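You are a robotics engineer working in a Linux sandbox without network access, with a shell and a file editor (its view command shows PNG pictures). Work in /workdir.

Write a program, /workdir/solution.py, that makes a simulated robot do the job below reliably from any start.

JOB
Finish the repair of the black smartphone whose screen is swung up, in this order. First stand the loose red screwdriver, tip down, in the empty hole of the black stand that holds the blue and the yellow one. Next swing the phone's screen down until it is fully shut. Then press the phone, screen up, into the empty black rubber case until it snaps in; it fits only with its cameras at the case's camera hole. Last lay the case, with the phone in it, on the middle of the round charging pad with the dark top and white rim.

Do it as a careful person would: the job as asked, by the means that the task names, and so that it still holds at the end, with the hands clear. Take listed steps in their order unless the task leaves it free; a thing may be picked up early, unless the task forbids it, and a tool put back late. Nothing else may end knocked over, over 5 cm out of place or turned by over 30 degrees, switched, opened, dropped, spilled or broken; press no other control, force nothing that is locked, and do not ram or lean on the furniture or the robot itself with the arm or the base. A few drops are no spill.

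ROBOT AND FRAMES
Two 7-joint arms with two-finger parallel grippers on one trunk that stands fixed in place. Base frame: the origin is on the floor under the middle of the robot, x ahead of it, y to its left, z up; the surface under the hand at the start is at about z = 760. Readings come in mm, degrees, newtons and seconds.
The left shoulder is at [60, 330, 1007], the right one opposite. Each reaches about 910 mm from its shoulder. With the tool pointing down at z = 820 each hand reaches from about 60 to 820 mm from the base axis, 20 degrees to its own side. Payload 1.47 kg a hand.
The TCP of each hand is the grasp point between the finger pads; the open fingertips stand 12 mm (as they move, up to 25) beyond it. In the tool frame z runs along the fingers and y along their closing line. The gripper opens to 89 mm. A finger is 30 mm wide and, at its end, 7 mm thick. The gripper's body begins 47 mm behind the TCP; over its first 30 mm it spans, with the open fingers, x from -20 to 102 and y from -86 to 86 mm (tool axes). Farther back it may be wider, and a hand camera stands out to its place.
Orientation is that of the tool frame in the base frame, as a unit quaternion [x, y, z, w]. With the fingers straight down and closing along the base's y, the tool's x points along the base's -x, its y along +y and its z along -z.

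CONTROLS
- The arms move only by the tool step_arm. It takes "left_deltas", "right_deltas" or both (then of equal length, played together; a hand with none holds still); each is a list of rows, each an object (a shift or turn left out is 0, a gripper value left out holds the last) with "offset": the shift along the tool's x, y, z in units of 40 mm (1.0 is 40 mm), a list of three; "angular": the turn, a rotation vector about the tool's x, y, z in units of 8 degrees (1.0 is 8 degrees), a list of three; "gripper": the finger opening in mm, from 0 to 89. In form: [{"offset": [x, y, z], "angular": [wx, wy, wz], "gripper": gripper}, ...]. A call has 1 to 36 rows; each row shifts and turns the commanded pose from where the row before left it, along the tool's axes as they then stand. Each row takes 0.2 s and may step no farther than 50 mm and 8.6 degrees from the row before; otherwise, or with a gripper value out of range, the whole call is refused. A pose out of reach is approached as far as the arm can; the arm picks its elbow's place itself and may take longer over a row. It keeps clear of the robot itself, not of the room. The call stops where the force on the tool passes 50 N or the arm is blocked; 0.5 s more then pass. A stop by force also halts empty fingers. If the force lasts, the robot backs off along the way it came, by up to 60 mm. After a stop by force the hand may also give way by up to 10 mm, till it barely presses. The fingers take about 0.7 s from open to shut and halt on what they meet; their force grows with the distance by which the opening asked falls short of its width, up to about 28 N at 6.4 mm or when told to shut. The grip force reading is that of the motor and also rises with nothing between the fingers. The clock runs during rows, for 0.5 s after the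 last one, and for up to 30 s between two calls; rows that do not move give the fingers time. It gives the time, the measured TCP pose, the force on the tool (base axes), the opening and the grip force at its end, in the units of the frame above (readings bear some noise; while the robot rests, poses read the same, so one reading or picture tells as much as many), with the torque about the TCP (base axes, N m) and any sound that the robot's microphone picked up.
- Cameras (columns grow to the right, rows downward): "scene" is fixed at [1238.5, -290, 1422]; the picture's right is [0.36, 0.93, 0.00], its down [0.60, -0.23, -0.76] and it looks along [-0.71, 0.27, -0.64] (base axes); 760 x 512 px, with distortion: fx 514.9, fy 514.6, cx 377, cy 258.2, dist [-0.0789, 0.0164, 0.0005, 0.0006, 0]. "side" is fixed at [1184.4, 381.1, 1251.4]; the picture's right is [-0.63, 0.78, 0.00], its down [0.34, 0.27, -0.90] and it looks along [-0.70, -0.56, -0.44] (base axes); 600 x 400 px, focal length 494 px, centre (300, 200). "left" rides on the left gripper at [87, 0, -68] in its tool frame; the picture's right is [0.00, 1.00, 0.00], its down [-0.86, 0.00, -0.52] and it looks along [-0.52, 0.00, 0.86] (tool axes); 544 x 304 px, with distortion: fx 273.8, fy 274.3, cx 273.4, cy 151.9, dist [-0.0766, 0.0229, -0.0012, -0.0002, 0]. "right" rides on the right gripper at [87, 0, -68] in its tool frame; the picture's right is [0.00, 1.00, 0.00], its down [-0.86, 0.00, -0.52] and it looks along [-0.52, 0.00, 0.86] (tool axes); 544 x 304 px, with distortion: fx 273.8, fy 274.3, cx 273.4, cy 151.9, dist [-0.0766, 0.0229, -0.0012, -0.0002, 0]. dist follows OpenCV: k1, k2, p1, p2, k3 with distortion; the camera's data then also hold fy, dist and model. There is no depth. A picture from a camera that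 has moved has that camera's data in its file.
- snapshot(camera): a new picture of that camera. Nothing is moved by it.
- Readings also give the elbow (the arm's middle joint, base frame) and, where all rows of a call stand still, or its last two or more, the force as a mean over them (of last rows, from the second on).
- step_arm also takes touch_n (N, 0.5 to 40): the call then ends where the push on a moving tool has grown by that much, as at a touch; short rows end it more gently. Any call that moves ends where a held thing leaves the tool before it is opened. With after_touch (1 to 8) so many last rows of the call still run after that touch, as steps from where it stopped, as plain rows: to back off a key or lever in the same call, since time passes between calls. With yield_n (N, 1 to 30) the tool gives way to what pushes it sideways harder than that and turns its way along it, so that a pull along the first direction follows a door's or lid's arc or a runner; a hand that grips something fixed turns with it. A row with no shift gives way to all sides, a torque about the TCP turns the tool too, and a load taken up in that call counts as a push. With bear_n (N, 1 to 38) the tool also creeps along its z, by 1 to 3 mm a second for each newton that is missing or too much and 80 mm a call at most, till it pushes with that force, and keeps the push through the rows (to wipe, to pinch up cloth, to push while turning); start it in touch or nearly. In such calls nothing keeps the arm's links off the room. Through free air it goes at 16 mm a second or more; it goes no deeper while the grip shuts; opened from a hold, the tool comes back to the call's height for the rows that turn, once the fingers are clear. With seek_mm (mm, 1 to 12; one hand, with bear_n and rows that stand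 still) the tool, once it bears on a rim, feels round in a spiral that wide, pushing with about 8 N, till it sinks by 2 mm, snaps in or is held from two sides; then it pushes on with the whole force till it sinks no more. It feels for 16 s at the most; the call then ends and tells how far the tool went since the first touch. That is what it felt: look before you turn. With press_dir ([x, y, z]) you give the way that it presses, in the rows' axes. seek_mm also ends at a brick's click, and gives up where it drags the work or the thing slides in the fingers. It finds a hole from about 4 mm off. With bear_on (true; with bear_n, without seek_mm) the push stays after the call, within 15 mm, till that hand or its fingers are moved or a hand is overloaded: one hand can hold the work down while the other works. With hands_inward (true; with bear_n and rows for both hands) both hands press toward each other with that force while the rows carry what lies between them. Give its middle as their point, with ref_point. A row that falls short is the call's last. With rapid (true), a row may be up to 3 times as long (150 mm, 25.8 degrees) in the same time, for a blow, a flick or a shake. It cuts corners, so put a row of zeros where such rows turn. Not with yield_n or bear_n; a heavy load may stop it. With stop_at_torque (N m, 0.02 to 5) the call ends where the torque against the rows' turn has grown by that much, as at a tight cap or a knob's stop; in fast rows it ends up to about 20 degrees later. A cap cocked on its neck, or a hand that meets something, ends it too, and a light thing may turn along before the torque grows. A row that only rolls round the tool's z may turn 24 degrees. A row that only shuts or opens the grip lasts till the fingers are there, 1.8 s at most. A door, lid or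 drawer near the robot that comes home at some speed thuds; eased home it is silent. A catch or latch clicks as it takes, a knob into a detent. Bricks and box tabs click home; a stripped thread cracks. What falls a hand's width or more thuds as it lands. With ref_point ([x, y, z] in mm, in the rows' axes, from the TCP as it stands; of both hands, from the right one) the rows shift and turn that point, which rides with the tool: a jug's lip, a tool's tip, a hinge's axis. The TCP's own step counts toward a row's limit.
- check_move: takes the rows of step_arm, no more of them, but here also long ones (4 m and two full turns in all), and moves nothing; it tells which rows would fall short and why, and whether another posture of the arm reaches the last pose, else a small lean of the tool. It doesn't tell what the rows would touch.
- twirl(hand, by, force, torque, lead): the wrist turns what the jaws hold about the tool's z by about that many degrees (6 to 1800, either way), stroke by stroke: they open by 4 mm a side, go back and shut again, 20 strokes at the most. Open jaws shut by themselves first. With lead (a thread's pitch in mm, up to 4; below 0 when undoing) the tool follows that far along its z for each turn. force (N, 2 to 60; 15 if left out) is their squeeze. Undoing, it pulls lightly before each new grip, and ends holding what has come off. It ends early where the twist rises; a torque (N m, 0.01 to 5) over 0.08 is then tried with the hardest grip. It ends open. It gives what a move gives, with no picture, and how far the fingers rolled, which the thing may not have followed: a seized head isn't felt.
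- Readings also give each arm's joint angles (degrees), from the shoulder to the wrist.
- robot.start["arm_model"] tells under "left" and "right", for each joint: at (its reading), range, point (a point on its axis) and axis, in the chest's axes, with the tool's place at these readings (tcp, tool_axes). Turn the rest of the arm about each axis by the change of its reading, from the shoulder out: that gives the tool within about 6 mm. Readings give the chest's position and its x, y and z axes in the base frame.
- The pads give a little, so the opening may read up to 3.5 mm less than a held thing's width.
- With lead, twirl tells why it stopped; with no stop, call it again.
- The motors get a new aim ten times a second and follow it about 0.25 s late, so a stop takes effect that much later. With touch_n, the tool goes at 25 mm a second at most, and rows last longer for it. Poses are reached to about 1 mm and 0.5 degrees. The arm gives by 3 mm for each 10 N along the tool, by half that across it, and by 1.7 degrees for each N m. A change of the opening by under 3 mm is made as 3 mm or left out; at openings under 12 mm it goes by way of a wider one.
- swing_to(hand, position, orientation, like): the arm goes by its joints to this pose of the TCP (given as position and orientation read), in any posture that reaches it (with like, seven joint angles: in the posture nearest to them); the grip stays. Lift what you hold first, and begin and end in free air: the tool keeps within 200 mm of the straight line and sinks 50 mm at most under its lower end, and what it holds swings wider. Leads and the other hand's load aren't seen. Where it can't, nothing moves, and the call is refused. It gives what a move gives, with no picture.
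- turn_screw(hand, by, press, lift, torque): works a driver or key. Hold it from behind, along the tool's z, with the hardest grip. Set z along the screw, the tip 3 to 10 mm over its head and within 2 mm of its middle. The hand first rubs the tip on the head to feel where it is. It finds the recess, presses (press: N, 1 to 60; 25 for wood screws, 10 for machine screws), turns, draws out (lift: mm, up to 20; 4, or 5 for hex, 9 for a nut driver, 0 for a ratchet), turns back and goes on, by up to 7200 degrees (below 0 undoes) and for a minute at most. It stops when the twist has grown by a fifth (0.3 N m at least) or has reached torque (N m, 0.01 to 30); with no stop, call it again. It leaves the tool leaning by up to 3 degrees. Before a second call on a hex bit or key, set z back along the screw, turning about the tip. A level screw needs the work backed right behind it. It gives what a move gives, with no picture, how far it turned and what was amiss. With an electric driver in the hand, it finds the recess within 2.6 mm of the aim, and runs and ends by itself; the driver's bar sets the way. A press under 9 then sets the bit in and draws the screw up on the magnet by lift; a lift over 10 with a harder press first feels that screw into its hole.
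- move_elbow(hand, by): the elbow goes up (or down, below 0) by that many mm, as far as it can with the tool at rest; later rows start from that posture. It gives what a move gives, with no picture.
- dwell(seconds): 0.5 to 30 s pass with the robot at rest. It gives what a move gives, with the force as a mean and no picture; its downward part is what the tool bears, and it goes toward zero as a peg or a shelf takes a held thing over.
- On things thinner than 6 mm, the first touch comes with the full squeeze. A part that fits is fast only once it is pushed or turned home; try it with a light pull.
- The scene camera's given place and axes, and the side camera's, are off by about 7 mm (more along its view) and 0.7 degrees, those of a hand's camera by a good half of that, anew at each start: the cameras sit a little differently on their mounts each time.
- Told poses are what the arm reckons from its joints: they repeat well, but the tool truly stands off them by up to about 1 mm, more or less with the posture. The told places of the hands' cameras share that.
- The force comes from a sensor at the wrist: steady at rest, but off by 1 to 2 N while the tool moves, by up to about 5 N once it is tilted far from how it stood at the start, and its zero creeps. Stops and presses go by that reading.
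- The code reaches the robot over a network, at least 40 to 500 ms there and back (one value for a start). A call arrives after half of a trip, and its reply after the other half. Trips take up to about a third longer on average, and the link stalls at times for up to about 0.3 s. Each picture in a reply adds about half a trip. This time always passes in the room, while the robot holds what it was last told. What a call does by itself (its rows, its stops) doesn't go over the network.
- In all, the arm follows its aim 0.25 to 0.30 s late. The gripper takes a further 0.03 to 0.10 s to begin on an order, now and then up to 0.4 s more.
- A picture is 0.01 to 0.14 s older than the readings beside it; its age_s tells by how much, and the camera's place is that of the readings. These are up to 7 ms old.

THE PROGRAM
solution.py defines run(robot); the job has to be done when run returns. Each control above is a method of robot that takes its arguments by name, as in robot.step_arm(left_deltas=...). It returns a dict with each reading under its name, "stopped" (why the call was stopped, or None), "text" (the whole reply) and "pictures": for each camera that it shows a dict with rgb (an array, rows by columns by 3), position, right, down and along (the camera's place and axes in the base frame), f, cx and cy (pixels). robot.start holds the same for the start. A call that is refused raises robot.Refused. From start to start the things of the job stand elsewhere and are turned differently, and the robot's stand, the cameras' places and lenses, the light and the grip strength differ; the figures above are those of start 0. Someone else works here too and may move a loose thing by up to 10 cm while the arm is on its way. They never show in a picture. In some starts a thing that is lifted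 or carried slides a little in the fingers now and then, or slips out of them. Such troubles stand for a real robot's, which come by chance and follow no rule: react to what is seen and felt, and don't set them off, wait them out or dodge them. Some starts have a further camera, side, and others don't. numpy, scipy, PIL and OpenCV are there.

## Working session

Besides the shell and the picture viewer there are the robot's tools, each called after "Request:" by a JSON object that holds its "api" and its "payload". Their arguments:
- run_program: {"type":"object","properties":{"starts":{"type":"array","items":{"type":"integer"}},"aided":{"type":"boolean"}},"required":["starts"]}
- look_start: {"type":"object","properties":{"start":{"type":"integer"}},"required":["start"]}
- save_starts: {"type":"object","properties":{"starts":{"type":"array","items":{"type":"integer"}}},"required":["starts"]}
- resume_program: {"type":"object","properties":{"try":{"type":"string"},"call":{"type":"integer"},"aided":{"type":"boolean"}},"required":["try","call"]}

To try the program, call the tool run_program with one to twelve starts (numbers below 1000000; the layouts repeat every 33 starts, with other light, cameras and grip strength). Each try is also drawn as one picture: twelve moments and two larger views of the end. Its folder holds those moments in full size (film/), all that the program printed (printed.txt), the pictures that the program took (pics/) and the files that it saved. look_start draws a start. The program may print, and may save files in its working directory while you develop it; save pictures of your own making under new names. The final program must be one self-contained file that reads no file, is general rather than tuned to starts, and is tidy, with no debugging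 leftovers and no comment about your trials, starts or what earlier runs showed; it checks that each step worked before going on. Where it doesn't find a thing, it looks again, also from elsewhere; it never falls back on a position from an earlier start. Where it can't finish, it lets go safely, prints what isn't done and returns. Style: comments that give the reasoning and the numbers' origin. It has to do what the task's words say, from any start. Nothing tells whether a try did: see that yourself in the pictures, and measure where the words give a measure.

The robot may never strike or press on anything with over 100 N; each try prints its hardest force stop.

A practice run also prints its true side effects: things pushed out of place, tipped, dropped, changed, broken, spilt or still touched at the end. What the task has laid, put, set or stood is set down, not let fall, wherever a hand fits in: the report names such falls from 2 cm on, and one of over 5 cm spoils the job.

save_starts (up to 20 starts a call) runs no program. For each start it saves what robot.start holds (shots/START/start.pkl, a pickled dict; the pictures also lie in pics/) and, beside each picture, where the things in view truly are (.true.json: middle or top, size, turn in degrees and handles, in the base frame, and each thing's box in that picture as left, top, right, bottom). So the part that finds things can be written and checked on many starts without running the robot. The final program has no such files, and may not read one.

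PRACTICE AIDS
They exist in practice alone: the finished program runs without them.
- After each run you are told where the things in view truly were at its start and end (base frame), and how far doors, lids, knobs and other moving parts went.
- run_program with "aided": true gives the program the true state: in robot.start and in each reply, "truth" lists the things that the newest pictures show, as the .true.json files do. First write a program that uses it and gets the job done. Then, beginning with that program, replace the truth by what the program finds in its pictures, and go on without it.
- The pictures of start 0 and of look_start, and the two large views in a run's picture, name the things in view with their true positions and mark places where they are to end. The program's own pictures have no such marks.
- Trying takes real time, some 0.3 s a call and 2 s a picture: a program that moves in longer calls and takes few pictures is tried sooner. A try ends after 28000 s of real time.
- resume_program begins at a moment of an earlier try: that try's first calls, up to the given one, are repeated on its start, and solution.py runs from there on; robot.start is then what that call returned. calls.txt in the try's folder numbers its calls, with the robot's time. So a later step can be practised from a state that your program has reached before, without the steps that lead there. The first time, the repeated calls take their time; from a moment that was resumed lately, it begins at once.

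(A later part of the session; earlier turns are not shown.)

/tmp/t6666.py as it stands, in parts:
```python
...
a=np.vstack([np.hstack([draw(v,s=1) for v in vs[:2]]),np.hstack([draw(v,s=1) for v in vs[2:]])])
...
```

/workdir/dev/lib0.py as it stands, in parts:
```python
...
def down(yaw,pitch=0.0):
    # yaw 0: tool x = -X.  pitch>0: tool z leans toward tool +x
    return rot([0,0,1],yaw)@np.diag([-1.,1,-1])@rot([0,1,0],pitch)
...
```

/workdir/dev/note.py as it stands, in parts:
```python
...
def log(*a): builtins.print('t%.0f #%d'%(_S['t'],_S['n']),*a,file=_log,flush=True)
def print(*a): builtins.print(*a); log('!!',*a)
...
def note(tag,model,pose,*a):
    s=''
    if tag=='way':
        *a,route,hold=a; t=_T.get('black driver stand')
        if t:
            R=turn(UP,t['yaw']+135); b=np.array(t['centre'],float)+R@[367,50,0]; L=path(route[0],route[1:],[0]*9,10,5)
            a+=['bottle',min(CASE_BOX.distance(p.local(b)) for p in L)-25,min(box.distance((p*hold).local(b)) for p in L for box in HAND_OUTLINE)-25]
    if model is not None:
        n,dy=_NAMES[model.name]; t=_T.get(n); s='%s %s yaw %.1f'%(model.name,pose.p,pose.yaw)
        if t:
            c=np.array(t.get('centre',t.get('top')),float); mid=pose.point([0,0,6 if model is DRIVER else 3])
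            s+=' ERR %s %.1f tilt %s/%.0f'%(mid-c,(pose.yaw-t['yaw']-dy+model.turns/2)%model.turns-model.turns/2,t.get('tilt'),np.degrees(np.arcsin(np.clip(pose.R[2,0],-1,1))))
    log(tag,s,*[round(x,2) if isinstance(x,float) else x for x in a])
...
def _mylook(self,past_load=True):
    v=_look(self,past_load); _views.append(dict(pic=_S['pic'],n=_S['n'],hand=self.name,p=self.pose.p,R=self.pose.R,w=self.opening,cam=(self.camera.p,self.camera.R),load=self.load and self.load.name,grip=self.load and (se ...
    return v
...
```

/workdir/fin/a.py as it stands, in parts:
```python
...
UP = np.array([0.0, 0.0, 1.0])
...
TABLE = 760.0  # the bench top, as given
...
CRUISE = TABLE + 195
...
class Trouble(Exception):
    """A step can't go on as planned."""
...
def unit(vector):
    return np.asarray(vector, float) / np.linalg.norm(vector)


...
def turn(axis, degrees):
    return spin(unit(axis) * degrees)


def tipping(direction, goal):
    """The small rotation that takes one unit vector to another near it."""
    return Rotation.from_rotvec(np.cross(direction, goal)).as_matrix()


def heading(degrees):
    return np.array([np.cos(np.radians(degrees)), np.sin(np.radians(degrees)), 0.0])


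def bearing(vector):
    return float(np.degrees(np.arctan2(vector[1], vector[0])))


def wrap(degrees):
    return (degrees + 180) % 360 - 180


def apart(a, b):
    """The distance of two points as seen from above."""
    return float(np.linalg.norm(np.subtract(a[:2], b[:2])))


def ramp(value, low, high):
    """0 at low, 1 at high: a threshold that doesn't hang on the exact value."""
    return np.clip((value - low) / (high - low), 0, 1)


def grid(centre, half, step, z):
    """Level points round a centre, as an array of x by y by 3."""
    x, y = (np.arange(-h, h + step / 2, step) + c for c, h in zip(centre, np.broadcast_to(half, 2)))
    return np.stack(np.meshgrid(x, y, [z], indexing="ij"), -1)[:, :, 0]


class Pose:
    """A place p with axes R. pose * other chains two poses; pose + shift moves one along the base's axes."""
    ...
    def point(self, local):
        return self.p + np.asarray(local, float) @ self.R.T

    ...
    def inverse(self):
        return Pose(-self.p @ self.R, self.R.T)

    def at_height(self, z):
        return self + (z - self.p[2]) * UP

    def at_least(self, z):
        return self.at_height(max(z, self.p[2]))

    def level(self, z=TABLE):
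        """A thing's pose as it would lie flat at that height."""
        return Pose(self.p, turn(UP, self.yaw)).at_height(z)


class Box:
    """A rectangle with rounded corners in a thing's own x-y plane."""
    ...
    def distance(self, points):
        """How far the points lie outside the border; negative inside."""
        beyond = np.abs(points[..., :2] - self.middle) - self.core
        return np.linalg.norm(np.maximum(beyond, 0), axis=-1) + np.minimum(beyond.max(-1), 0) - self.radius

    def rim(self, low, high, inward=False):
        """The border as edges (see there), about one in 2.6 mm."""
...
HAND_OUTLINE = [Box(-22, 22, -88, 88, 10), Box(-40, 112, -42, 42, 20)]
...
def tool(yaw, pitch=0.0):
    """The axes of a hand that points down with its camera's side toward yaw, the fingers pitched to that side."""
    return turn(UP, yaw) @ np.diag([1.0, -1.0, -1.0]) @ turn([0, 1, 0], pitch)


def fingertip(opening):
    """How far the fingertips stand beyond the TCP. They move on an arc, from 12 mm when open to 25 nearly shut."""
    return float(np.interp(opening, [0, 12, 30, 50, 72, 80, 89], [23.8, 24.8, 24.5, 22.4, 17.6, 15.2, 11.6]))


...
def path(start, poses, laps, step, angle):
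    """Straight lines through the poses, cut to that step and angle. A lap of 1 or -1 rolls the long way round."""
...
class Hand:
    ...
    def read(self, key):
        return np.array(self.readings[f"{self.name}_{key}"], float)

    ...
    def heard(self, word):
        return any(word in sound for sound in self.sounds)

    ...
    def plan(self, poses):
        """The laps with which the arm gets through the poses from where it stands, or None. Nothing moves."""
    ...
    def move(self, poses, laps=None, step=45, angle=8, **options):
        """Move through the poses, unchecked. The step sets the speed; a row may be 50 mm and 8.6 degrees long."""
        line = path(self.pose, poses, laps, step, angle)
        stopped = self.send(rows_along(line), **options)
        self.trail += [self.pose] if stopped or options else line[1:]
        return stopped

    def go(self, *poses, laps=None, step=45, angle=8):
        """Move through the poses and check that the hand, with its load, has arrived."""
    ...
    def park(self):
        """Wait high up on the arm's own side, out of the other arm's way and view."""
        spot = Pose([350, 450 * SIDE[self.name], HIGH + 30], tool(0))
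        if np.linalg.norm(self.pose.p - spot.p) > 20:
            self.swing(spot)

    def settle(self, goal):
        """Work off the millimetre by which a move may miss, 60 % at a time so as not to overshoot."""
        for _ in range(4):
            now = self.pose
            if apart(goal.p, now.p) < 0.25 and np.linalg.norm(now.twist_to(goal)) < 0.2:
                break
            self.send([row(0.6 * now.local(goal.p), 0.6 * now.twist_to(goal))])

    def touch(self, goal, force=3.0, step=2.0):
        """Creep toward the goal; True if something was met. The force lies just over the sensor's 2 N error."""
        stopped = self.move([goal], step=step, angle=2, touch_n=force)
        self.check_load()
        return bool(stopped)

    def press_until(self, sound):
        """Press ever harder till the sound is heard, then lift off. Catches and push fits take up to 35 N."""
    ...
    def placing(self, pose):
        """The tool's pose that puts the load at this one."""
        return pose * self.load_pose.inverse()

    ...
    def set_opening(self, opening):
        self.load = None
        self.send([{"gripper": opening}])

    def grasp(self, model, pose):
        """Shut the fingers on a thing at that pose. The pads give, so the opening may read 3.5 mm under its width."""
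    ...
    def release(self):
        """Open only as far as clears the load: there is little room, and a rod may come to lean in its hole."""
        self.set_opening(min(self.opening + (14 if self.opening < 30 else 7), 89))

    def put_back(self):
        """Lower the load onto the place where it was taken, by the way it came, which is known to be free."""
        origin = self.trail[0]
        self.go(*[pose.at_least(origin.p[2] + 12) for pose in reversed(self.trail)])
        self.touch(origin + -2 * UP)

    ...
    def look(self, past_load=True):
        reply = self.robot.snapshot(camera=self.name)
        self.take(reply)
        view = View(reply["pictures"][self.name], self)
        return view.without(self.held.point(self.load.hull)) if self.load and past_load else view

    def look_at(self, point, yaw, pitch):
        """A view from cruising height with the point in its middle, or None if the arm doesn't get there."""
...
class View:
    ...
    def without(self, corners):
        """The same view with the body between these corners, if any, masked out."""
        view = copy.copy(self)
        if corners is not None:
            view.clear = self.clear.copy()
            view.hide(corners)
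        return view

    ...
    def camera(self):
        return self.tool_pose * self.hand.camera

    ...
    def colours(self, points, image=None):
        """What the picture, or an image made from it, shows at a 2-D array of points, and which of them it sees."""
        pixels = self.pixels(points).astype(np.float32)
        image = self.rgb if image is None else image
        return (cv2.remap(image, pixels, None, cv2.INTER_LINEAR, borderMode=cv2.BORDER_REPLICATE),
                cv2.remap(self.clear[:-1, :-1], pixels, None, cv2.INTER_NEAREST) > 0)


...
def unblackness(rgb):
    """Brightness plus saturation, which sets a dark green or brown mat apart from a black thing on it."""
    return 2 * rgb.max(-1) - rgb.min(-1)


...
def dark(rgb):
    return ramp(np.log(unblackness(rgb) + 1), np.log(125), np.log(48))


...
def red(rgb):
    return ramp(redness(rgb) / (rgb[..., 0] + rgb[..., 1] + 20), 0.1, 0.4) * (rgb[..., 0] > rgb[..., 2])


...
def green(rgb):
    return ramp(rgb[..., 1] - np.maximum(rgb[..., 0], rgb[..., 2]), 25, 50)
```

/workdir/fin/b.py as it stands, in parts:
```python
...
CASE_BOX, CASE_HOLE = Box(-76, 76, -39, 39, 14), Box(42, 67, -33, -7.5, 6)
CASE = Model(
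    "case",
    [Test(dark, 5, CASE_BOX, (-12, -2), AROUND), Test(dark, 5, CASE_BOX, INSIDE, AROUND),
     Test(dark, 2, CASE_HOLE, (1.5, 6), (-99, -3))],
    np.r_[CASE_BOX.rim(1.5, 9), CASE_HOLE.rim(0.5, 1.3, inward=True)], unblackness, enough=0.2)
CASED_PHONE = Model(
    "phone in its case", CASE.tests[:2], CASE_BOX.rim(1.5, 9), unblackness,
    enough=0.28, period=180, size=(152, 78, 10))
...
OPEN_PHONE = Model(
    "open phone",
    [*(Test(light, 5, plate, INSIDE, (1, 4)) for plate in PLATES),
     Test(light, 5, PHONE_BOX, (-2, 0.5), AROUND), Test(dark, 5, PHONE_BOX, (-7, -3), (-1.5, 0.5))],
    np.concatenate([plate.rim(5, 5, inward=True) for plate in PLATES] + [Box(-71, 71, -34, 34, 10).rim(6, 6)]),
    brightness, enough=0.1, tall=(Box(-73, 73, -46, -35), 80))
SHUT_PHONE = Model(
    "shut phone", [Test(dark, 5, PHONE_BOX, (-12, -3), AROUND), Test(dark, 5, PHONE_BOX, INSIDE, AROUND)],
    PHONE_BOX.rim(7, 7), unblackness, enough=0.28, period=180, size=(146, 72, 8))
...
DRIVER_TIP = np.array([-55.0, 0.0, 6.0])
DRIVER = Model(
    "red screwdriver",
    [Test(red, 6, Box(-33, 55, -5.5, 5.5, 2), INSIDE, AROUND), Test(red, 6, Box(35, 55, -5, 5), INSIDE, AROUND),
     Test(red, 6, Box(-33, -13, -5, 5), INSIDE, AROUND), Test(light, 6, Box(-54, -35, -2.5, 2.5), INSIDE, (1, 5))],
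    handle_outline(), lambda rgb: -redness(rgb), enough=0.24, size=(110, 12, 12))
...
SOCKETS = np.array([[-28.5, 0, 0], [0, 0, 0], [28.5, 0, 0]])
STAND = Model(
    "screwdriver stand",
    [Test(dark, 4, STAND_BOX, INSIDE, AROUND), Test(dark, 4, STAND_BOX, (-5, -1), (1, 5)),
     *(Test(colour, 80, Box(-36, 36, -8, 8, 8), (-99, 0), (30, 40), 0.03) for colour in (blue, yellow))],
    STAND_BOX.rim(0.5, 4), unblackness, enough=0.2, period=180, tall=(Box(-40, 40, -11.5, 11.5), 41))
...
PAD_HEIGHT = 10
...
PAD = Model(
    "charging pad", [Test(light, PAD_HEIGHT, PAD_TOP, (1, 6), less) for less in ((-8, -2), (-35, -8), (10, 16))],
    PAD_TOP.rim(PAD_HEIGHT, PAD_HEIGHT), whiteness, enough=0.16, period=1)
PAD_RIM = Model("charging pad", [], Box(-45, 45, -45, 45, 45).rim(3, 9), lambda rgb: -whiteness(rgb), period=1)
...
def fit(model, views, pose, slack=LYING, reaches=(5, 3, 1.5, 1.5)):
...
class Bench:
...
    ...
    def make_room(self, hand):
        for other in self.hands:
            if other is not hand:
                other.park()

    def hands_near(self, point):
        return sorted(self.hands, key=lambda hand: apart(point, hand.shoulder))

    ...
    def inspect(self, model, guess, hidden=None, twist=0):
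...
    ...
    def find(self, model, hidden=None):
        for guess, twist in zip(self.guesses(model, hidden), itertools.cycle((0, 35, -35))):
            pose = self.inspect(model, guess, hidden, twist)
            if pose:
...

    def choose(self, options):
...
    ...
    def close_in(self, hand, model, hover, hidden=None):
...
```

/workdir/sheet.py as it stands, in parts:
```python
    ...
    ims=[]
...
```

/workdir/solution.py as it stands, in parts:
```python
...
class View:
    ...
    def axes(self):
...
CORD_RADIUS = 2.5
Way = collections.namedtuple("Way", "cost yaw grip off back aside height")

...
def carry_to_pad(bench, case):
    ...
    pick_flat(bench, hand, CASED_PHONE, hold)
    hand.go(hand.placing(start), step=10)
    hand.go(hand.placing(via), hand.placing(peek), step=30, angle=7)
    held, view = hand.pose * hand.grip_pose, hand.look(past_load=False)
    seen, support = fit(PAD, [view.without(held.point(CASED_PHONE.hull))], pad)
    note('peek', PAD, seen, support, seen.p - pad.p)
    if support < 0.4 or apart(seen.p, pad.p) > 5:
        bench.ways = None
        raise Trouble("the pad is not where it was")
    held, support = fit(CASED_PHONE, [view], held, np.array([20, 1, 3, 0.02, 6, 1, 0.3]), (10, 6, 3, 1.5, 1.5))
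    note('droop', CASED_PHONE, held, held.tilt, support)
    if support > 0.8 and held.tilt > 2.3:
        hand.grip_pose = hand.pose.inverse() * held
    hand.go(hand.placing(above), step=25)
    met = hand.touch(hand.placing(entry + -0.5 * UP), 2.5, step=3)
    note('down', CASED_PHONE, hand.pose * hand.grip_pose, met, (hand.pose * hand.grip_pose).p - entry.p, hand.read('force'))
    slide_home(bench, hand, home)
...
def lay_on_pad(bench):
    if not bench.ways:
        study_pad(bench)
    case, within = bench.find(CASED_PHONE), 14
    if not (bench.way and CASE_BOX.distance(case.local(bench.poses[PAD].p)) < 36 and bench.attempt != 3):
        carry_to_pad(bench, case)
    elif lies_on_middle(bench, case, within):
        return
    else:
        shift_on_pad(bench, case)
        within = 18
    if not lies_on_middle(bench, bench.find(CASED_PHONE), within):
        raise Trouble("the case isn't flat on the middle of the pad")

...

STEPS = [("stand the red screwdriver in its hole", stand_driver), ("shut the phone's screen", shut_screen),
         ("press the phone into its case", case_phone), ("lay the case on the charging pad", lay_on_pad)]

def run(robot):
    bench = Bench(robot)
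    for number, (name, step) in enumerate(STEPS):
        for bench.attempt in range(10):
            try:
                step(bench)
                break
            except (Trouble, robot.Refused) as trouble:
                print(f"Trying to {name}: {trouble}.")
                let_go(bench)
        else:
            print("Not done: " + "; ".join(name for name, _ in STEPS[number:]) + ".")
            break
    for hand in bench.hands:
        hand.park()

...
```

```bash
        best[np.linalg.norm(plane - plane[at], axis=2) < np.min(half) / 4] = -1
    return found


def measure_edges(model, view, tone, pose, reach, swell):
    """Look for the outline within that reach of where the pose puts it.

    For each of its points in view this gives how a change of the pose shifts it (columns as in LYING), how far off
    the edge lies, and by how much the tone rises there from pixel to pixel.
    """
    spots, low, high = model.outline[:, :2], model.outline[:, 2], model.outline[:, 3]
    normals = np.c_[model.outline[:, 4:], np.zeros(len(spots))]
    eye = pose.local(view.camera.p)
    facing = ((eye[:2] - spots) * normals[:, :2]).sum(1) > 0
    points = np.c_[spots, np.where(facing, low, high)]
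    ray = points - eye
    pixel = np.linalg.norm(ray, axis=1) / view.focal[0]

    # The edge is the steepest rise along the normal, the nearer the better; the middle of its upper half places it.
    offsets = np.linspace(-reach, reach, 41)
    lines = points[:, None] + normals[:, None] * (offsets + swell * pixel[:, None])[..., None]
    values, seen = view.colours(pose.point(lines), tone)
    slope = ndimage.gaussian_filter1d(values, 2.0, axis=1, order=1, mode="nearest") / (offsets[1] - offsets[0])
    peak = (slope * (1 - 0.5 * (offsets / reach) ** 2)).argmax(1)
    steepest = slope[np.arange(len(peak)), peak]
    weight = np.maximum(slope - 0.5 * steepest[:, None], 1e-9) * (np.abs(np.arange(41) - peak[:, None]) <= 10)

    use = seen.all(1)
    if model.tall:
        box, top = model.tall
        climb = np.linspace(0, 1, 12)[:, None] * (top - points[:, 2]) / ray[:, 2]
        use &= (points[:, 2] > top) | (box.distance(points + climb[..., None] * ray) > 0).all(0)
    pull = normals - np.outer((normals * ray).sum(1) / ray[:, 2], UP)  # seen at a slant, a rise looks like a shift
    effects = np.c_[pull, np.radians(np.cross(points, pull)), pixel]
    return effects[use], (weight @ offsets / weight.sum(1))[use], (steepest * pixel)[use]


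def fit(model, views, pose, slack=LYING, reaches=(5, 3, 1.5, 1.5)):
    """Move the pose till the outline lies on the edges in the views, looking less far each time.

    Returns the pose and its support: the share of the outline with a sharp edge within 0.8 mm, about a pixel.
    """
    tones = [model.tone(cv2.GaussianBlur(view.rgb, None, 0.7)) for view in views]
    moved = np.zeros(7)
    for reach in reaches:
        measures = [measure_edges(model, view, tone, pose, reach, moved[6]) for view, tone in zip(views, tones)]
        effects, gaps, rises = map(np.concatenate, zip(*measures))
        sharp = ramp(rises, 2, 8)  # grain alone makes a rise of about 2
        change = np.zeros(7)
        for _ in range(6):  # least squares, weighted anew so that the edges of other things drop out
            weighted = effects.T * (sharp / (1 + ((gaps - effects @ change) / (reach / 4)) ** 2))
            change = np.linalg.solve(weighted @ effects + np.diag(slack ** -2.0), weighted @ gaps - moved / slack ** 2)
        moved += change
        pose = pose * Pose(change[:3], spin(change[3:6]))
    return pose, float(np.sum(sharp * (np.abs(gaps - effects @ change) < 0.8)) / max(len(gaps), 20))


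def same_way_round(model, pose, before):
    """Of a symmetric thing's two poses, the one nearer to how it lay before."""
    flipped = model.period == 180 and abs(wrap(pose.yaw - before.yaw)) > 90
    return Pose(pose.p, pose.R @ turn(UP, 180 * flipped))


def recognise(model, views, near):
    """The thing's best pose within 115 mm of a guess (it may have been moved by 100), and a rating from 0 to 1."""
    candidates = search(model, views, near.p, 115, count=2)
    if model is DRIVER:
        # It is so thin that the views don't agree on it at the wrong height, and it may lie on the clutter.
        for lift in (8, 16):
            candidates += search(model, views, near.at_height(TABLE + lift).p, 115, count=1)
    elif model.width:
        # Next to another black thing the tests answer weakly, so the guess and its surroundings get a fit as well.
        candidates += search(model, views, near.p + 6 * UP, 45, yaws=near.yaw + np.arange(-28, 29, 4))
        candidates.append((0.25, near))
    results = []
    for score, rough in candidates:
        rough = same_way_round(model, rough, near)
        pose, support = fit(model, views, rough.at_height(TABLE if model is DRIVER else near.p[2]))
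        if model.width:
            propped, better = fit(model, views, rough.at_least(TABLE + 7), PROPPED, (8, 5, 3, 1.5, 1.5))
            if better > support + 0.04 and TABLE - 5 < propped.p[2] < TABLE + 30:
                pose, support = propped, better
        # The edge of any long red thing supports the handle's outline, so its tests have to be clear by themselves.
        doubtful = model is DRIVER and score <= 0.45
        results.append((pose, 0.0 if doubtful else score * support ** 2))
    note('recognise', model, max(results, key=lambda result: result[1])[0], len(views), max(r[1] for r in results))
    return max(results, key=lambda result: result[1])


class Bench:
    """The two hands, and what is known about the things so far."""

    # Where the left hand looks from in a survey, as x, y, z over HIGH, yaw and pitch; the right hand mirrors it.
    # The views overlap from different sides, as the calibration needs. Later surveys are shifted and turned.
    OUTLOOKS = ((310, 330, 0, -130, -10), (420, 220, 25, -90, 0), (490, 200, 25, -15, 25), (400, 200, 25, 20, 10),
                (440, 200, -40, 90, 0))
    SHIFTS = ((0, 0, 0), (60, -70, 35), (-40, 80, -35))

    def __init__(self, robot):
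        readings, sounds = dict(robot.start), []
        self.hands = [Hand(robot, name, readings, sounds) for name in SIDE]
        self.first_views = [View(robot.start["pictures"][hand.name], hand) for hand in self.hands]
        self.surveys = []  # the views of each survey
        self.close_views = []  # those of the last close look
        self.poses = {}  # where each model was last seen or left
        self.attempt = 0  # how often the present step has been begun before
        self.rods = None  # the stand's three feet and the tops of the three screwdrivers in it
        self.bare_spot = None  # a pose at which the screwdriver could be gripped
        self.ways = None  # onto the pad
        self.way = None  # the one taken, with its hold
        self.untidy = None  # points where things of unknown height stand about the pad

    def make_room(self, hand):
        for other in self.hands:
            if other is not hand:
                other.park()

    def hands_near(self, point):
        return sorted(self.hands, key=lambda hand: apart(point, hand.shoulder))

    def survey(self):
        """Look over all that the arms reach, and calibrate the cameras on it."""
        views = [] if self.surveys else list(self.first_views)
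        shift_x, shift_y, twist = self.SHIFTS[len(self.surveys) % len(self.SHIFTS)]
        for hand in self.hands:
            if self.surveys:
                self.make_room(hand)
            side = SIDE[hand.name]
            for x, y, z, yaw, pitch in self.OUTLOOKS:
                if hand.travel(Pose([x + shift_x, (y + shift_y) * side, HIGH + z], tool((yaw + twist) * side, pitch))):
                    views.append(hand.look())
            hand.calibrate(views)
            hand.park()
        self.surveys.append(views)
        return views

    def look_closely(self, point, twist):
        """Two views of a point by one camera, if possible from sides 120 degrees apart, so that errors cancel."""
        for hand in self.hands_near(point):
            self.make_room(hand)
            outward, views = bearing(point - hand.shoulder) + twist, []
            nearer = 1 if wrap(hand.pose.yaw - outward) > 0 else -1
            for yaw, pitch in ((60, 20), (-60, 20), (0, 10), (130, 0), (-130, 0)):
                view = hand.look_at(point, outward + nearer * yaw, pitch)
                views += [view] if view else []
                if len(views) == 2:
                    hand.calibrate(views)
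                    return views
        return []

    def inspect(self, model, guess, hidden=None, twist=0):
        """Look closely at a guess and return the thing's pose, or None. hidden are the corners of a look-alike."""
        before = self.poses.get(model)
        for _ in range(2):
            self.close_views = self.look_closely(guess.p, twist)
            if not self.close_views:
                return None
            pose, rating = recognise(model, [view.without(hidden) for view in self.close_views], guess)
            expected = before and apart(pose.p, before.p) < 25 and abs(wrap(pose.yaw - before.yaw)) < 15
            if rating < model.enough * (0.6 if expected else 1):  # where it is expected, less evidence will do
                return None
            if apart(pose.p, guess.p) < 40:
                break
            guess = pose  # seen near the pictures' border: look again, straight at it
        self.poses[model] = same_way_round(model, pose, before or pose)
        return self.poses[model]

    def guesses(self, model, hidden):
        """Places worth a close look: where the thing just was, then the best in old surveys, then in new ones."""
        known = self.poses.get(model)
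        if known:
            yield from (known, known)  # the second look comes from other sides
            centre, half, surveys = known.at_height(TABLE).p, 200, []
        else:
            centre, half, surveys = np.array([540, 0, TABLE]), (300, 700), list(self.surveys)
        fresh = (self.survey() for _ in range(min(2, 6 - len(self.surveys))))  # two at a time, six in all
        for views in itertools.chain(surveys, fresh):
            views = [view.without(hidden) for view in views]
            ranked = []
            for score, pose in search(model, views, centre, half, 2.5, count=8):
                views.sort(key=lambda view: (not view.colours([[pose.p]])[1].all(), apart(view.camera.p, pose.p)))
                ranked.append((score * fit(model, views[:3], pose)[1] ** 2, pose))
                note('guess', model, pose, round(score, 2), round(ranked[-1][0], 2))
            ranked.sort(key=lambda entry: -entry[0])
            least = max(model.enough / 3, ranked[0][0] / 2)  # from afar a thing rates lower
            yield from (pose for rating, pose in ranked
                        if rating > least and (not known or apart(pose.p, centre) < half))

    def find(self, model, hidden=None):
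        for guess, twist in zip(self.guesses(model, hidden), itertools.cycle((0, 35, -35))):
            pose = self.inspect(model, guess, hidden, twist)
            if pose:
                return pose
        raise Trouble(f"the {model.name} is nowhere to be seen")

    def choose(self, options):
        """Take a hand to the first pose of the cheapest (cost, option, poses) that an arm can go through.

        Returns the hand and the option. Repeated attempts begin further down among the nearly as cheap ones, so
        as not to fail in the same way again.
        """
        ranked = [(cost + hand.strain(poses), hand, option, poses)
                  for cost, option, poses in options for hand in self.hands]
        ranked = sorted((entry for entry in ranked if entry[0] < np.inf), key=lambda entry: entry[0])[:24]
        skip = self.attempt // 2 % max(sum(entry[0] < ranked[0][0] + 8 for entry in ranked), 1)
        for _, hand, option, poses in ranked[skip:] + ranked[:skip]:
            self.make_room(hand)
            note('choose', None, None, hand.name, _)
            if hand.travel(*poses):
                return hand, option
        raise Trouble("neither arm reaches")

    def close_in(self, hand, model, hover, hidden=None):
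        """Measure a thing again from the hand's hover(pose) over it, where the picture is finest.

        This also shows whether somebody has moved it while the arm was on its way.
        """
        for _ in range(3):
            before = self.poses[model]
            pose, support = fit(model, [hand.look().without(hidden)], before)
            note('close_in', model, pose, round(support, 2))
            if support < 0.5 or apart(pose.p, before.p) > 6:
                raise Trouble(f"the {model.name} is not where it was")
            self.poses[model] = pose
            if apart(pose.p, before.p) < 2.5:
                return pose
            hand.go(hover(pose))
        raise Trouble(f"the {model.name} doesn't lie still")


EOF
```

```text
(no output)
```

```bash
cd /workdir && cat > fin/c.py <<'EOF'
# ----------------------------------------------------------------------------------------------------------------------
# Step 1: the screwdriver into its stand
# ----------------------------------------------------------------------------------------------------------------------

# Things are carried no higher than they need to clear what lies about. For the screwdriver that is twice the height
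# of the pouches and spare parts.
LOW = TABLE + 38
OVER_TUBES = TABLE + 110  # the tip's height while it is turned upright: level with the other screwdrivers' tops
SOCKET_FLOOR = TABLE + 4


def rod_in(socket, colour, views):
    """How well a handle of that colour, leaning as its play allows, shows over a socket; and where its top is."""
    tops = grid(socket, 24, 2.0, TABLE + 110).reshape(-1, 1, 3)
    pivot = socket + 33 * UP
    rods = pivot + (tops - pivot) * np.linspace(0.2, 1, 16)[:, None]
    scores = np.prod([colour(view.colours(rods)[0]).mean(1) for view in views], axis=0) ** (1 / len(views))
    return scores.max(), np.average(tops[:, 0], axis=0, weights=np.maximum(scores - 0.9 * scores.max(), 1e-9))


def check_stand(bench):
    """The socket without blue or yellow, the sides from which a hand gets at it, and whether red stands in it."""
    stand = bench.find(STAND)
    sockets = stand.point(SOCKETS)
    (reds, red_tops), (blues, blue_tops), (yellows, yellow_tops) = (
        zip(*(rod_in(socket, colour, bench.close_views) for socket in sockets)) for colour in (red, blue, yellow))
    empty, b, y = max(itertools.permutations(range(3)), key=lambda order: blues[order[1]] + yellows[order[2]])
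    note('sockets', STAND, stand, np.round([reds, blues, yellows], 2).tolist())
    bench.rods = np.array([*sockets, red_tops[empty], blue_tops[b], yellow_tops[y]])
    # An outer socket is approached from its end of the row, the middle one from across it.
    sides = ((180, 155, 205, 135, 225), (90, -90), (0, -25, 25, -45, 45))[empty]
    return sockets[empty], [stand.yaw + side for side in sides], reds[empty] > 0.45


def driver_grip(driver, lean):
    """The tool's pose for taking the lying screwdriver, the hand leaning back over the handle's end.

    With the screwdriver upright the hand then slopes down by the same lean, and its camera sees the tip from below
    it. The fingers' lower corner takes the handle 80 mm from the tip, or more with less lean, which keeps that
    camera off the bench; the corner itself stays just clear of the bench.
    """
    R = tool(driver.yaw + 180, lean)
    p = driver.point(DRIVER_TIP + [80 + 1.3 * (30 - lean), 0, 0]) - R @ [-10, 0, 20]
    corner = fingertip(DRIVER.width) * np.cos(np.radians(lean)) + 15 * np.sin(np.radians(lean))
    return Pose(p, R).at_height(driver.point([25, 0, 0])[2] + corner + 0.3)


def driver_upright(load_pose, socket, side, tip_height):
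    """The tool's pose, on that side of the socket, that holds the screwdriver upright with its tip over it."""
    axis = load_pose.R[:, 0]
    R = tool(side, np.degrees(np.arctan2(axis[0], -axis[2])))
    R = tipping(R @ axis, UP) @ R
    return Pose(np.r_[socket[:2], tip_height] - R @ load_pose.point(DRIVER_TIP), R)


def way_round_screen(phone, start, goal):
    """Points that lead round the raised screen on the phone's open side; behind it the bench is cluttered.

    They lie on an ellipse that leaves room for the hand and its load, between the tangents from start and goal.
    """
    middle, room = np.array([0, -42]), np.array([165, 80])
    ends = [(phone.local(point)[:2] - middle) / room for point in (start, goal)]
    first, last = (np.arctan2(x, -y) for x, y in ends)
    sign = np.copysign(1, last - first)
    joins, leaves = (sign * np.arccos(1 / max(np.hypot(*end), 1)) for end in ends)
    return [phone.point([*middle + room * [np.sin(angle), -np.cos(angle)], 0])
            for angle in np.arange(first + joins, last - leaves, sign / 2)]


def low_ways(start, phone, socket):
    """Two ways to where the hand rises: round the screen up to 160 mm from the stand, or, failing that, none."""
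    spots = [spot for spot in (start.p, *way_round_screen(phone, start.p, socket)) if apart(spot, socket) > 160]
    spots += [socket + 160 * heading(bearing(spot - socket)) for spot in spots[-1:]]
    return [start, *(Pose(spot, start.R).at_height(start.p[2]) for spot in spots[1:])], [start]


def fetch_driver(bench, phone, driver):
    """Bring a screwdriver that has got among other things back to the bare spot, where the hand has room to lean."""
    driver, spot = driver.level(driver.p[2]), bench.bare_spot
    tall = np.r_[bench.rods, phone.point(grid((0, -45), (70, 0), 10, 84))[:, 0]]  # with the screen's upper edge
    spots = [driver.p, *way_round_screen(phone, driver.p, spot.p), spot.p]
    options, short = [], wrap(spot.yaw - driver.yaw)
    for flip, swing in itertools.product((0, 180), (short, short - np.copysign(360, short))):
        hold = Pose([12, 0, fingertip(28) + 1], tool(flip))  # upright over the handle's middle
        yaws = driver.yaw + swing * np.linspace(0, 1, len(spots))
        route = [Pose(p, turn(UP, yaw)).at_height(LOW) for p, yaw in zip(spots, yaws)]
        room = min(box.distance((driver * hold).local(tall)).min() for box in HAND_OUTLINE)
        poses = [pose * hold for pose in (driver + 70 * UP, driver, *route)]
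        options.append((max(10 - room, 0) / 3 + abs(swing) / 90, (hold, route), poses))
    hand, (hold, route) = bench.choose(options)
    hand.set_opening(28)
    hand.touch(driver * hold + -8 * UP, 2.5, step=3)  # down to whatever it lies on
    hand.grasp(DRIVER, hand.pose * hold.inverse())
    hand.go(hand.placing(route[0]), step=10)
    hand.go(*map(hand.placing, route[1:]), step=30, angle=7)
    hand.touch(hand.placing(spot + -5 * UP), 2.5, step=3)
    hand.release()
    bench.poses[DRIVER] = spot
    hand.rise(CRUISE)


def pick_driver(bench, phone, socket, sides):
    """Lift the screwdriver in a grip from which it can be stood in the socket. Returns the hand and its side."""
    driver, spot = bench.find(DRIVER), bench.bare_spot
    if spot and (apart(driver.p, spot.p) > 60 or abs(wrap(driver.yaw - spot.yaw)) > 30):
        fetch_driver(bench, phone, driver)
        driver = bench.find(DRIVER)
    driver = bench.poses[DRIVER] = driver.level()

    # Preferred are the steeper hand, the side straight off the stand and the low way.
    options = []
    for lean, side in itertools.product((30, 20), sides):
        grip = driver_grip(driver, lean)
        over, home = (driver_upright(grip.inverse() * driver, socket, side, z) for z in (OVER_TUBES, SOCKET_FLOOR))
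        for cost, low in zip((0, 6), low_ways(grip + (LOW - TABLE) * UP, phone, socket)):
            poses = [grip + 60 * UP, grip, *low, low[-1].at_height(over.p[2]), over, home, home + -70 * home.R[:, 2]]
            options.append((cost + (30 - lean) / 4 + sides.index(side) / 2, (lean, side), poses))
    hand, (lean, side) = bench.choose(options)

    hand.set_opening(35)
    driver = bench.close_in(hand, DRIVER, lambda pose: driver_grip(pose, lean) + 60 * UP)
    hand.go(driver_grip(driver, lean) + 20 * UP)
    driver = bench.close_in(hand, DRIVER, lambda pose: driver_grip(pose, lean) + 20 * UP)
    grip = driver_grip(driver, lean)
    hand.touch(grip + -1 * UP)
    hand.grasp(DRIVER, driver + (hand.pose.p[2] - grip.p[2]) * UP)
    bench.bare_spot = spot or driver + -25 * driver.R[:, 0]  # toward the tip, for more room behind the handle
    hand.go(hand.placing(hand.held.at_height(LOW)), step=10)
    return hand, side


def carry_to_socket(hand, phone, socket, sides):
    """Bring the screwdriver upright over the socket, from the first side that the arm manages, and return that."""
    for low, side, tilt_last in itertools.product(low_ways(hand.pose, phone, socket), sides, (False, True)):
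        over = driver_upright(hand.load_pose, socket, side, OVER_TUBES)
        turned = [Pose(over.p + 30 * UP, tool(side))] if tilt_last else []
        poses = [*low[1:], low[-1].at_least(over.p[2]), *turned, over, over + -50 * UP]
        laps = hand.plan([*poses, over + (SOCKET_FLOOR - OVER_TUBES) * UP])
        if laps:
            note('carry', None, None, len(low), side, tilt_last, laps)
            hand.go(*poses, laps=laps, step=30, angle=7)
            return side
    raise Trouble(f"the {hand.name} arm can't carry the screwdriver to the stand")


def watch_driver(hand):
    """Measure how the screwdriver sits in the fingers by now; it can slide along them and swing between them."""
    slack = np.array([8, 3, 2, 0.02, 5, 3, 1])
    pose, support = fit(DRIVER, [hand.look(past_load=False)], hand.held, slack, (12, 8, 5, 3, 1.5, 1.5))
    note('watch', DRIVER, pose, round(support, 2), hand.held.local(pose.point(DRIVER_TIP)) - DRIVER_TIP)
    if support < 0.35:
        raise Trouble("the screwdriver has shifted in the fingers")
    hand.load_pose = hand.pose.inverse() * pose


def feel_into_socket(hand, socket, side):
    """Lower the screwdriver to the socket's floor.

    The thin blade enters easily, but the handle, which meets the tube's rim with the tip 20 mm high, has only 1 mm
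    of play a side. So spots round the aim are tried, the nearest first. They spread further toward and away from
    the camera, as it judges that direction worst.
    """
    def at(height, along=0.0, across=0.0):
        return driver_upright(hand.load_pose, socket + turn(UP, side) @ [along, across, 0], side, TABLE + height)

    hand.go(at(50))
    if hand.touch(at(25), step=3):
        raise Trouble("the screwdriver's tip missed the hole")
    spots = itertools.product(np.arange(-4.8, 5, 1.6), (0, -1.4, 1.4))
    for spot in sorted(spots, key=lambda spot: np.hypot(spot[0], 2.5 * spot[1])):
        hand.go(at(24.5, *spot))
        note('peck', DRIVER, hand.held, np.array(spot))
        if not hand.touch(at(15, *spot), 2.5, step=1):
            hand.touch(at(2, *spot), 2.5, step=1.5)
            return
    raise Trouble("the screwdriver's handle won't enter the hole")


def stand_driver(bench):
    socket, sides, standing = check_stand(bench)
    if standing:
        return
    phone = bench.poses.get(OPEN_PHONE) or bench.find(OPEN_PHONE)
    hand, planned = pick_driver(bench, phone, socket, sides)
    side = carry_to_socket(hand, phone, socket, sorted(sides, key=lambda side: side != planned))
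    watch_driver(hand)
    feel_into_socket(hand, socket, side)

    # Before letting go: the handle's lower end has to be hidden by the tube, not in front of it.
    neck = hand.held.point(grid((-27, 0), (3, 2), 1.0, 6))
    note('inserted', DRIVER, hand.held, hand.held.point(DRIVER_TIP) - socket)
    if red(hand.look(past_load=False).colours(neck)[0]).mean() > 0.3:
        raise Trouble("the screwdriver didn't go into the hole")
    hand.release()
    hand.go(hand.pose + -70 * hand.pose.R[:, 2], step=20)
    bench.poses[DRIVER] = Pose(socket, np.eye(3))
    if not check_stand(bench)[2]:
        raise Trouble("the screwdriver isn't in the stand")


# ----------------------------------------------------------------------------------------------------------------------
# Step 2: the screen shut
# ----------------------------------------------------------------------------------------------------------------------

def screen_arc(phone, flip):
    """Tool poses with which the shut fingertips fold the screen down.

    They come from over the phone, above the screen's 84 mm, go down behind it and follow it round on an arc that
    stays on the 72 mm wide screen. The arc's centre lies half the two fingers' thickness behind the hinge. They end
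    10 mm over the screen's free edge, where it latches.
    """
    arc = [(0, -45 + 58 * np.cos(angle), 8 + 58 * np.sin(angle)) for angle in np.radians(np.arange(125, 14, -10))]
    spots = [(0, 0, 105), (*arc[0][:2], 105), *arc, (0, 29, 18)]
    return [Pose(phone.point(spot) + fingertip(0) * UP, tool(phone.yaw + flip)) for spot in spots]


def shut_screen(bench):
    # An earlier attempt may have left the screen down but not latched.
    lowered = bench.poses.get(SHUT_PHONE)
    phone = lowered and not bench.inspect(OPEN_PHONE, lowered) and bench.inspect(SHUT_PHONE, lowered)
    is_up = not phone
    phone = phone or bench.find(OPEN_PHONE)
    hand, flip = bench.choose([(0, flip, screen_arc(phone, flip)[::7]) for flip in (0, 180)])
    hand.set_opening(0)
    if is_up:
        phone = bench.close_in(hand, OPEN_PHONE, lambda pose: screen_arc(pose, flip)[0])
        hand.sounds.clear()
        hand.go(*screen_arc(phone, flip)[1:3], step=20)
        hand.go(*screen_arc(phone, flip)[3:], step=7)
        bench.poses[SHUT_PHONE] = phone
    latch = screen_arc(phone, flip)[-1]
    hand.go(latch, step=20)
    hand.touch(latch + -14 * UP)
    # The click is the proof. A screen found lying within 2 mm of shut may have clicked before.
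    was_shut = not is_up and hand.pose.p[2] < latch.p[2] - 8
    if not hand.press_until("click") and not was_shut:
        raise Trouble("the screen didn't click shut")


# ----------------------------------------------------------------------------------------------------------------------
# Taking and carrying the phone, bare or in its case
# ----------------------------------------------------------------------------------------------------------------------

# The TCP's height at which fingers that hold the phone just clear the case's rim.
ABOVE_RIM = TABLE + CASED_PHONE.thickness + 0.3 + fingertip(SHUT_PHONE.width)

# The keys on the phone's side lie from x = 18 to 38; fingers 30 mm wide at this x keep 11 mm from them.
OFF_KEYS = -8


def flat_hold(model, flip, along):
    """The tool's pose, in a flat thing's frame, that holds it across its width, the fingertips short of its back."""
    return Pose([along, 0, fingertip(model.width) + 2.3], tool(flip))


def room_by_stand(bench, thing, hold):
    """The gap that a held flat thing and the hand leave to the stand's tubes (radius 12) and the handles' tops."""
    rods = (thing * hold).local(bench.rods)
    gaps = [(box.distance(rods) - np.repeat([12, 4], 3)).min() for box in HAND_OUTLINE]
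    return min(*gaps, CASE_BOX.distance(thing.local(bench.rods[:3])).min() - 12)


def flat_routes(bench, thing, hold, height, goals):
    """For each sense of turning, the best (cost, the thing's route, the tool's poses) to the goals at that height.

    A route may bow away from the stand. It is charged for passing it by less than 15 mm, for the bow and the turn.
    """
    start, goal = thing.level(max(height, thing.p[2] + 15)), goals[0]
    outward = unit(np.cross(goal.p - start.p + [1e-3, 0, 0], UP))
    outward *= np.sign(outward @ (start.p - bench.rods[1]))
    half = wrap(goal.yaw - start.yaw) / 2
    for swing in (half, half - np.sign(half) * 180):
        routes = []
        for bow in (0, 40, 80, 120):
            route = [start, Pose((start.p + goal.p) / 2 + bow * outward, turn(UP, start.yaw + swing)), *goals]
            rooms = np.array([room_by_stand(bench, pose, hold) for pose in path(start, route[1:], None, 20, 12)])
            tight = np.maximum(15 - rooms, 0)
            routes.append((tight.max() ** 2 / 40 + tight.mean() / 4 + bow / 80 + abs(swing) / 90, route))
        cost, route = min(routes, key=lambda entry: entry[0])
        yield cost, route, [pose * hold for pose in (thing + 70 * UP, thing, *route)]


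def feel_pose(hand, model, thing, hold):
    """Correct a flat thing's height and tilt, which pictures from above tell poorly, by three touches on its top."""
    hand.set_opening(0)
    points = []
    for x, y in ((30, 0), (-30, 16), (-30, -16)):
        spot = thing * Pose([x, y, model.thickness + fingertip(0)], hold.R)
        hand.go(spot + 16 * UP)
        if not hand.touch(spot + -14 * UP, 2.5, step=1.5):
            raise Trouble(f"the {model.name} can't be felt where it was seen")
        points.append(hand.pose.point([0, 0, fingertip(0)]))
    hand.go(spot + 30 * UP)
    hand.set_opening(89)
    normal = unit(np.cross(points[1] - points[0], points[2] - points[0]))
    rise = ((points[0] - thing.p) @ normal - model.thickness - 0.5) / normal[2]
    felt = Pose(thing.p + rise * UP, tipping(thing.R[:, 2], normal) @ thing.R)
    note('felt', model, felt, 'tilt', felt.tilt, 'seen', thing.p[2], thing.tilt)
    return felt.level() if felt.p[2] < TABLE + 2 else felt


def pick_flat(bench, hand, model, hold, case=None):
    """Grasp a flat thing from the hover 70 mm over it. case is the empty case's pose, on which it may lie."""
    hidden = case and case.point(CASED_PHONE.hull)
    hand.set_opening(89)
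    thing = bench.close_in(hand, model, lambda pose: pose * hold + 70 * UP, hidden)
    if bench.attempt or thing.tilt > 0.5 or abs(thing.p[2] - TABLE) > 1:  # it may lie on something
        bench.poses[model] = feel_pose(hand, model, thing, hold)
    hand.go(bench.poses[model] * hold + 20 * UP)
    thing = bench.close_in(hand, model, lambda pose: pose * hold + 20 * UP, hidden)
    on_case = case and CASE_BOX.distance(case.local(thing.p)) < 0
    for along in (hold.p[0], -30, -52):  # where a finger lands on something, further from the keys' end
        grip = (thing * Pose([along, *hold.p[1:]], hold.R)).at_least(ABOVE_RIM if on_case else 0)
        hand.go(grip + 20 * UP)
        hand.touch(grip, 4, step=3)
        if hand.pose.p[2] < grip.p[2] + 3.5:
            across = hand.pose.R[:, 1]  # shutting centres the thing between the fingers
            hand.grasp(model, thing + across * (across @ (hand.pose.p - thing.p)))
            return
        hand.go(grip + 20 * UP)
    raise Trouble(f"the fingers met something beside the {model.name}")


# ----------------------------------------------------------------------------------------------------------------------
# Step 3: the phone into its case
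# ----------------------------------------------------------------------------------------------------------------------

# Heights felt over the case. Its floor is 2 mm thick, so the seated phone reaches 10 mm; with one edge on the rim
# its middle is at 14 or more, and on both rims at 18.
EMPTY, SEATED, BETWEEN_RIMS = 6.5, 11.5, 13


def watch_phone(hand, case, reaches, least):
    """Measure where the phone sits in the fingers by now, and take that over if its end is off by more than least."""
    before, view = hand.held, hand.look(past_load=False).without(case.point(CASED_PHONE.hull))
    slack = np.array([20, 1, 0.02, 0.02, 0.02, 1, 0.5])  # the fingers let it slide only along its length
    pose, support = fit(SHUT_PHONE, [view], before, slack, reaches)
    note('watch', hand.load, pose, round(support, 2), before.local(pose.p))
    if support < 0.35:
        raise Trouble("the phone has shifted in the fingers")
    if apart(pose.point([73, 0, 0]), before.point([73, 0, 0])) > least:
        hand.load_pose = hand.pose.inverse() * pose


def peeks_at_case(bench, case, hold):
    """Two poses of the held phone from which the camera sees past it to the case's two long sides."""
    peeks = []
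    for side in (-1, 1):
        spots = [Pose(case.point(hold.R @ [14, side * aside, -30]), case.R) for aside in (36, 28, 20, 12)]
        peeks.append(next((spot for spot in spots if room_by_stand(bench, spot, hold) > 3), spots[-1]))
    return peeks


def lower_into_case(bench, phone, case):
    """Lay the phone between the case's rims, their +x ends together. Returns the hand and its hold.

    The play is under a millimetre. So the case is measured last by the hand that holds the phone, in nearly the
    posture in which it lays it down, and the errors that the two measurements share drop out.
    """
    options = []
    for flip in (0, 180):
        hold = flat_hold(SHUT_PHONE, flip, OFF_KEYS)
        peeks = sorted(peeks_at_case(bench, case, hold), key=lambda pose: apart(pose.p, phone.p))
        options += [(cost, (hold, route), poses)
                    for cost, route, poses in flat_routes(bench, phone, hold, TABLE + 30, [*peeks, case + 8 * UP])]
    hand, (hold, (start, via, *peeks, _)) = bench.choose(options)
    pick_flat(bench, hand, SHUT_PHONE, hold, case)
    if phone.p[2] < TABLE + 2:
        watch_phone(hand, case, (4, 2, 1.5, 1.5), 0)  # still on the bench, at a known height
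    hand.go(hand.placing(start), step=10)

    # If it stays on the rim twice, it is left there for press_home to work in.
    for approach in (via, case + 25 * UP):
        hand.go(hand.placing(approach), hand.placing(peeks[0]), step=30, angle=7)
        views = [hand.look()]
        hand.go(hand.placing(peeks[1]), step=20)
        views.append(hand.look())
        seen, support = fit(CASED_PHONE, views, case, reaches=(6, 4, 2, 1.5, 1.5))
        note('peek', CASE, seen, round(support, 2), case.local(seen.p), wrap(seen.yaw - case.yaw))
        if support < 0.7:
            raise Trouble("the case is not where it was")
        case = bench.poses[CASE] = seen.level()
        watch_phone(hand, case, (10, 6, 3, 1.5, 1.5), 3)
        hand.go(hand.placing(case + 14 * UP), step=10)
        hand.settle(hand.placing(case + 14 * UP))
        hand.touch(hand.placing(case + 4 * UP), 2.5, step=1.5)
        note('rise', SHUT_PHONE, hand.held, hand.held.p - case.p)
        if hand.held.p[2] < TABLE + 9:  # its back is below the rim
            break
    hand.release()
    bench.poses[SHUT_PHONE] = case
    hand.go(hand.pose + 35 * UP, step=20)
    return hand, hold


def feel_screen(hand, case, hold, along):
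    """The height at which the fingertips, 20 mm apart, meet something that far along the case's middle line."""
    spot = case * Pose([along, 0, fingertip(20)], hold.R)
    hand.go(spot + 26 * UP)
    hand.touch(spot + 5 * UP, step=1.5)
    note('top', SHUT_PHONE, case, along, hand.pose.p[2] - spot.p[2], hand.sounds)
    return hand.pose.p[2] - spot.p[2]


def nudge_phone(bench, hand, hold, ends):
    """Work a phone off the rim, given the heights of its +x and -x ends.

    Pinching it over the case's middle line centres it across. An end that lies higher is on the rim, and is then
    drawn inward till the other end meets the wall.
    """
    case = bench.poses[CASE]
    high_end = np.sign(ends[0] - ends[1]) * (np.ptp(ends) > 2.5)
    end_hold = Pose([58 * high_end or OFF_KEYS, *hold.p[1:]], hold.R)
    grip = (case * (end_hold if room_by_stand(bench, case, end_hold) > 5 else hold)).at_least(ABOVE_RIM)
    hand.set_opening(89)
    hand.go(grip + 25 * UP)
    hand.touch(grip, 4, step=3)
    hand.set_opening(SHUT_PHONE.width - 3)
    note('nudge', None, None, ends, hand.opening)
    if high_end:
        lifted = grip + 2 * UP
        hand.go(lifted, lifted + -6 * high_end * case.R[:, 0], step=2)
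    hand.set_opening(89)
    hand.rise(hand.pose.p[2] + 35)


def press_home(bench, hand, hold):
    """Press the phone in till it snaps; False if the case is empty. One that lies on the rim is never forced."""
    case = bench.poses[CASE]
    for _ in range(4):
        hand.set_opening(20)
        height = feel_screen(hand, case, hold, 0)
        if height < EMPTY:
            return False
        if (height < BETWEEN_RIMS or hand.heard("snap")) and hand.press_until("snap"):
            return True
        ends = [feel_screen(hand, case, hold, along) for along in (40, -40)]
        hand.rise(hand.pose.p[2] + 30)
        if min(ends) < EMPTY:
            raise Trouble("the phone lies askew on the case")
        if hand.heard("snap"):
            return True
        nudge_phone(bench, hand, hold, ends)
    if max(ends) > SEATED:  # otherwise it is home at both ends after the hardest press, though unheard
        raise Trouble("the phone doesn't snap in")
    return True


def case_phone(bench):
    case, phone = bench.poses.get(CASE), bench.poses[SHUT_PHONE]
    if case and apart(case.p, phone.p) < 120:
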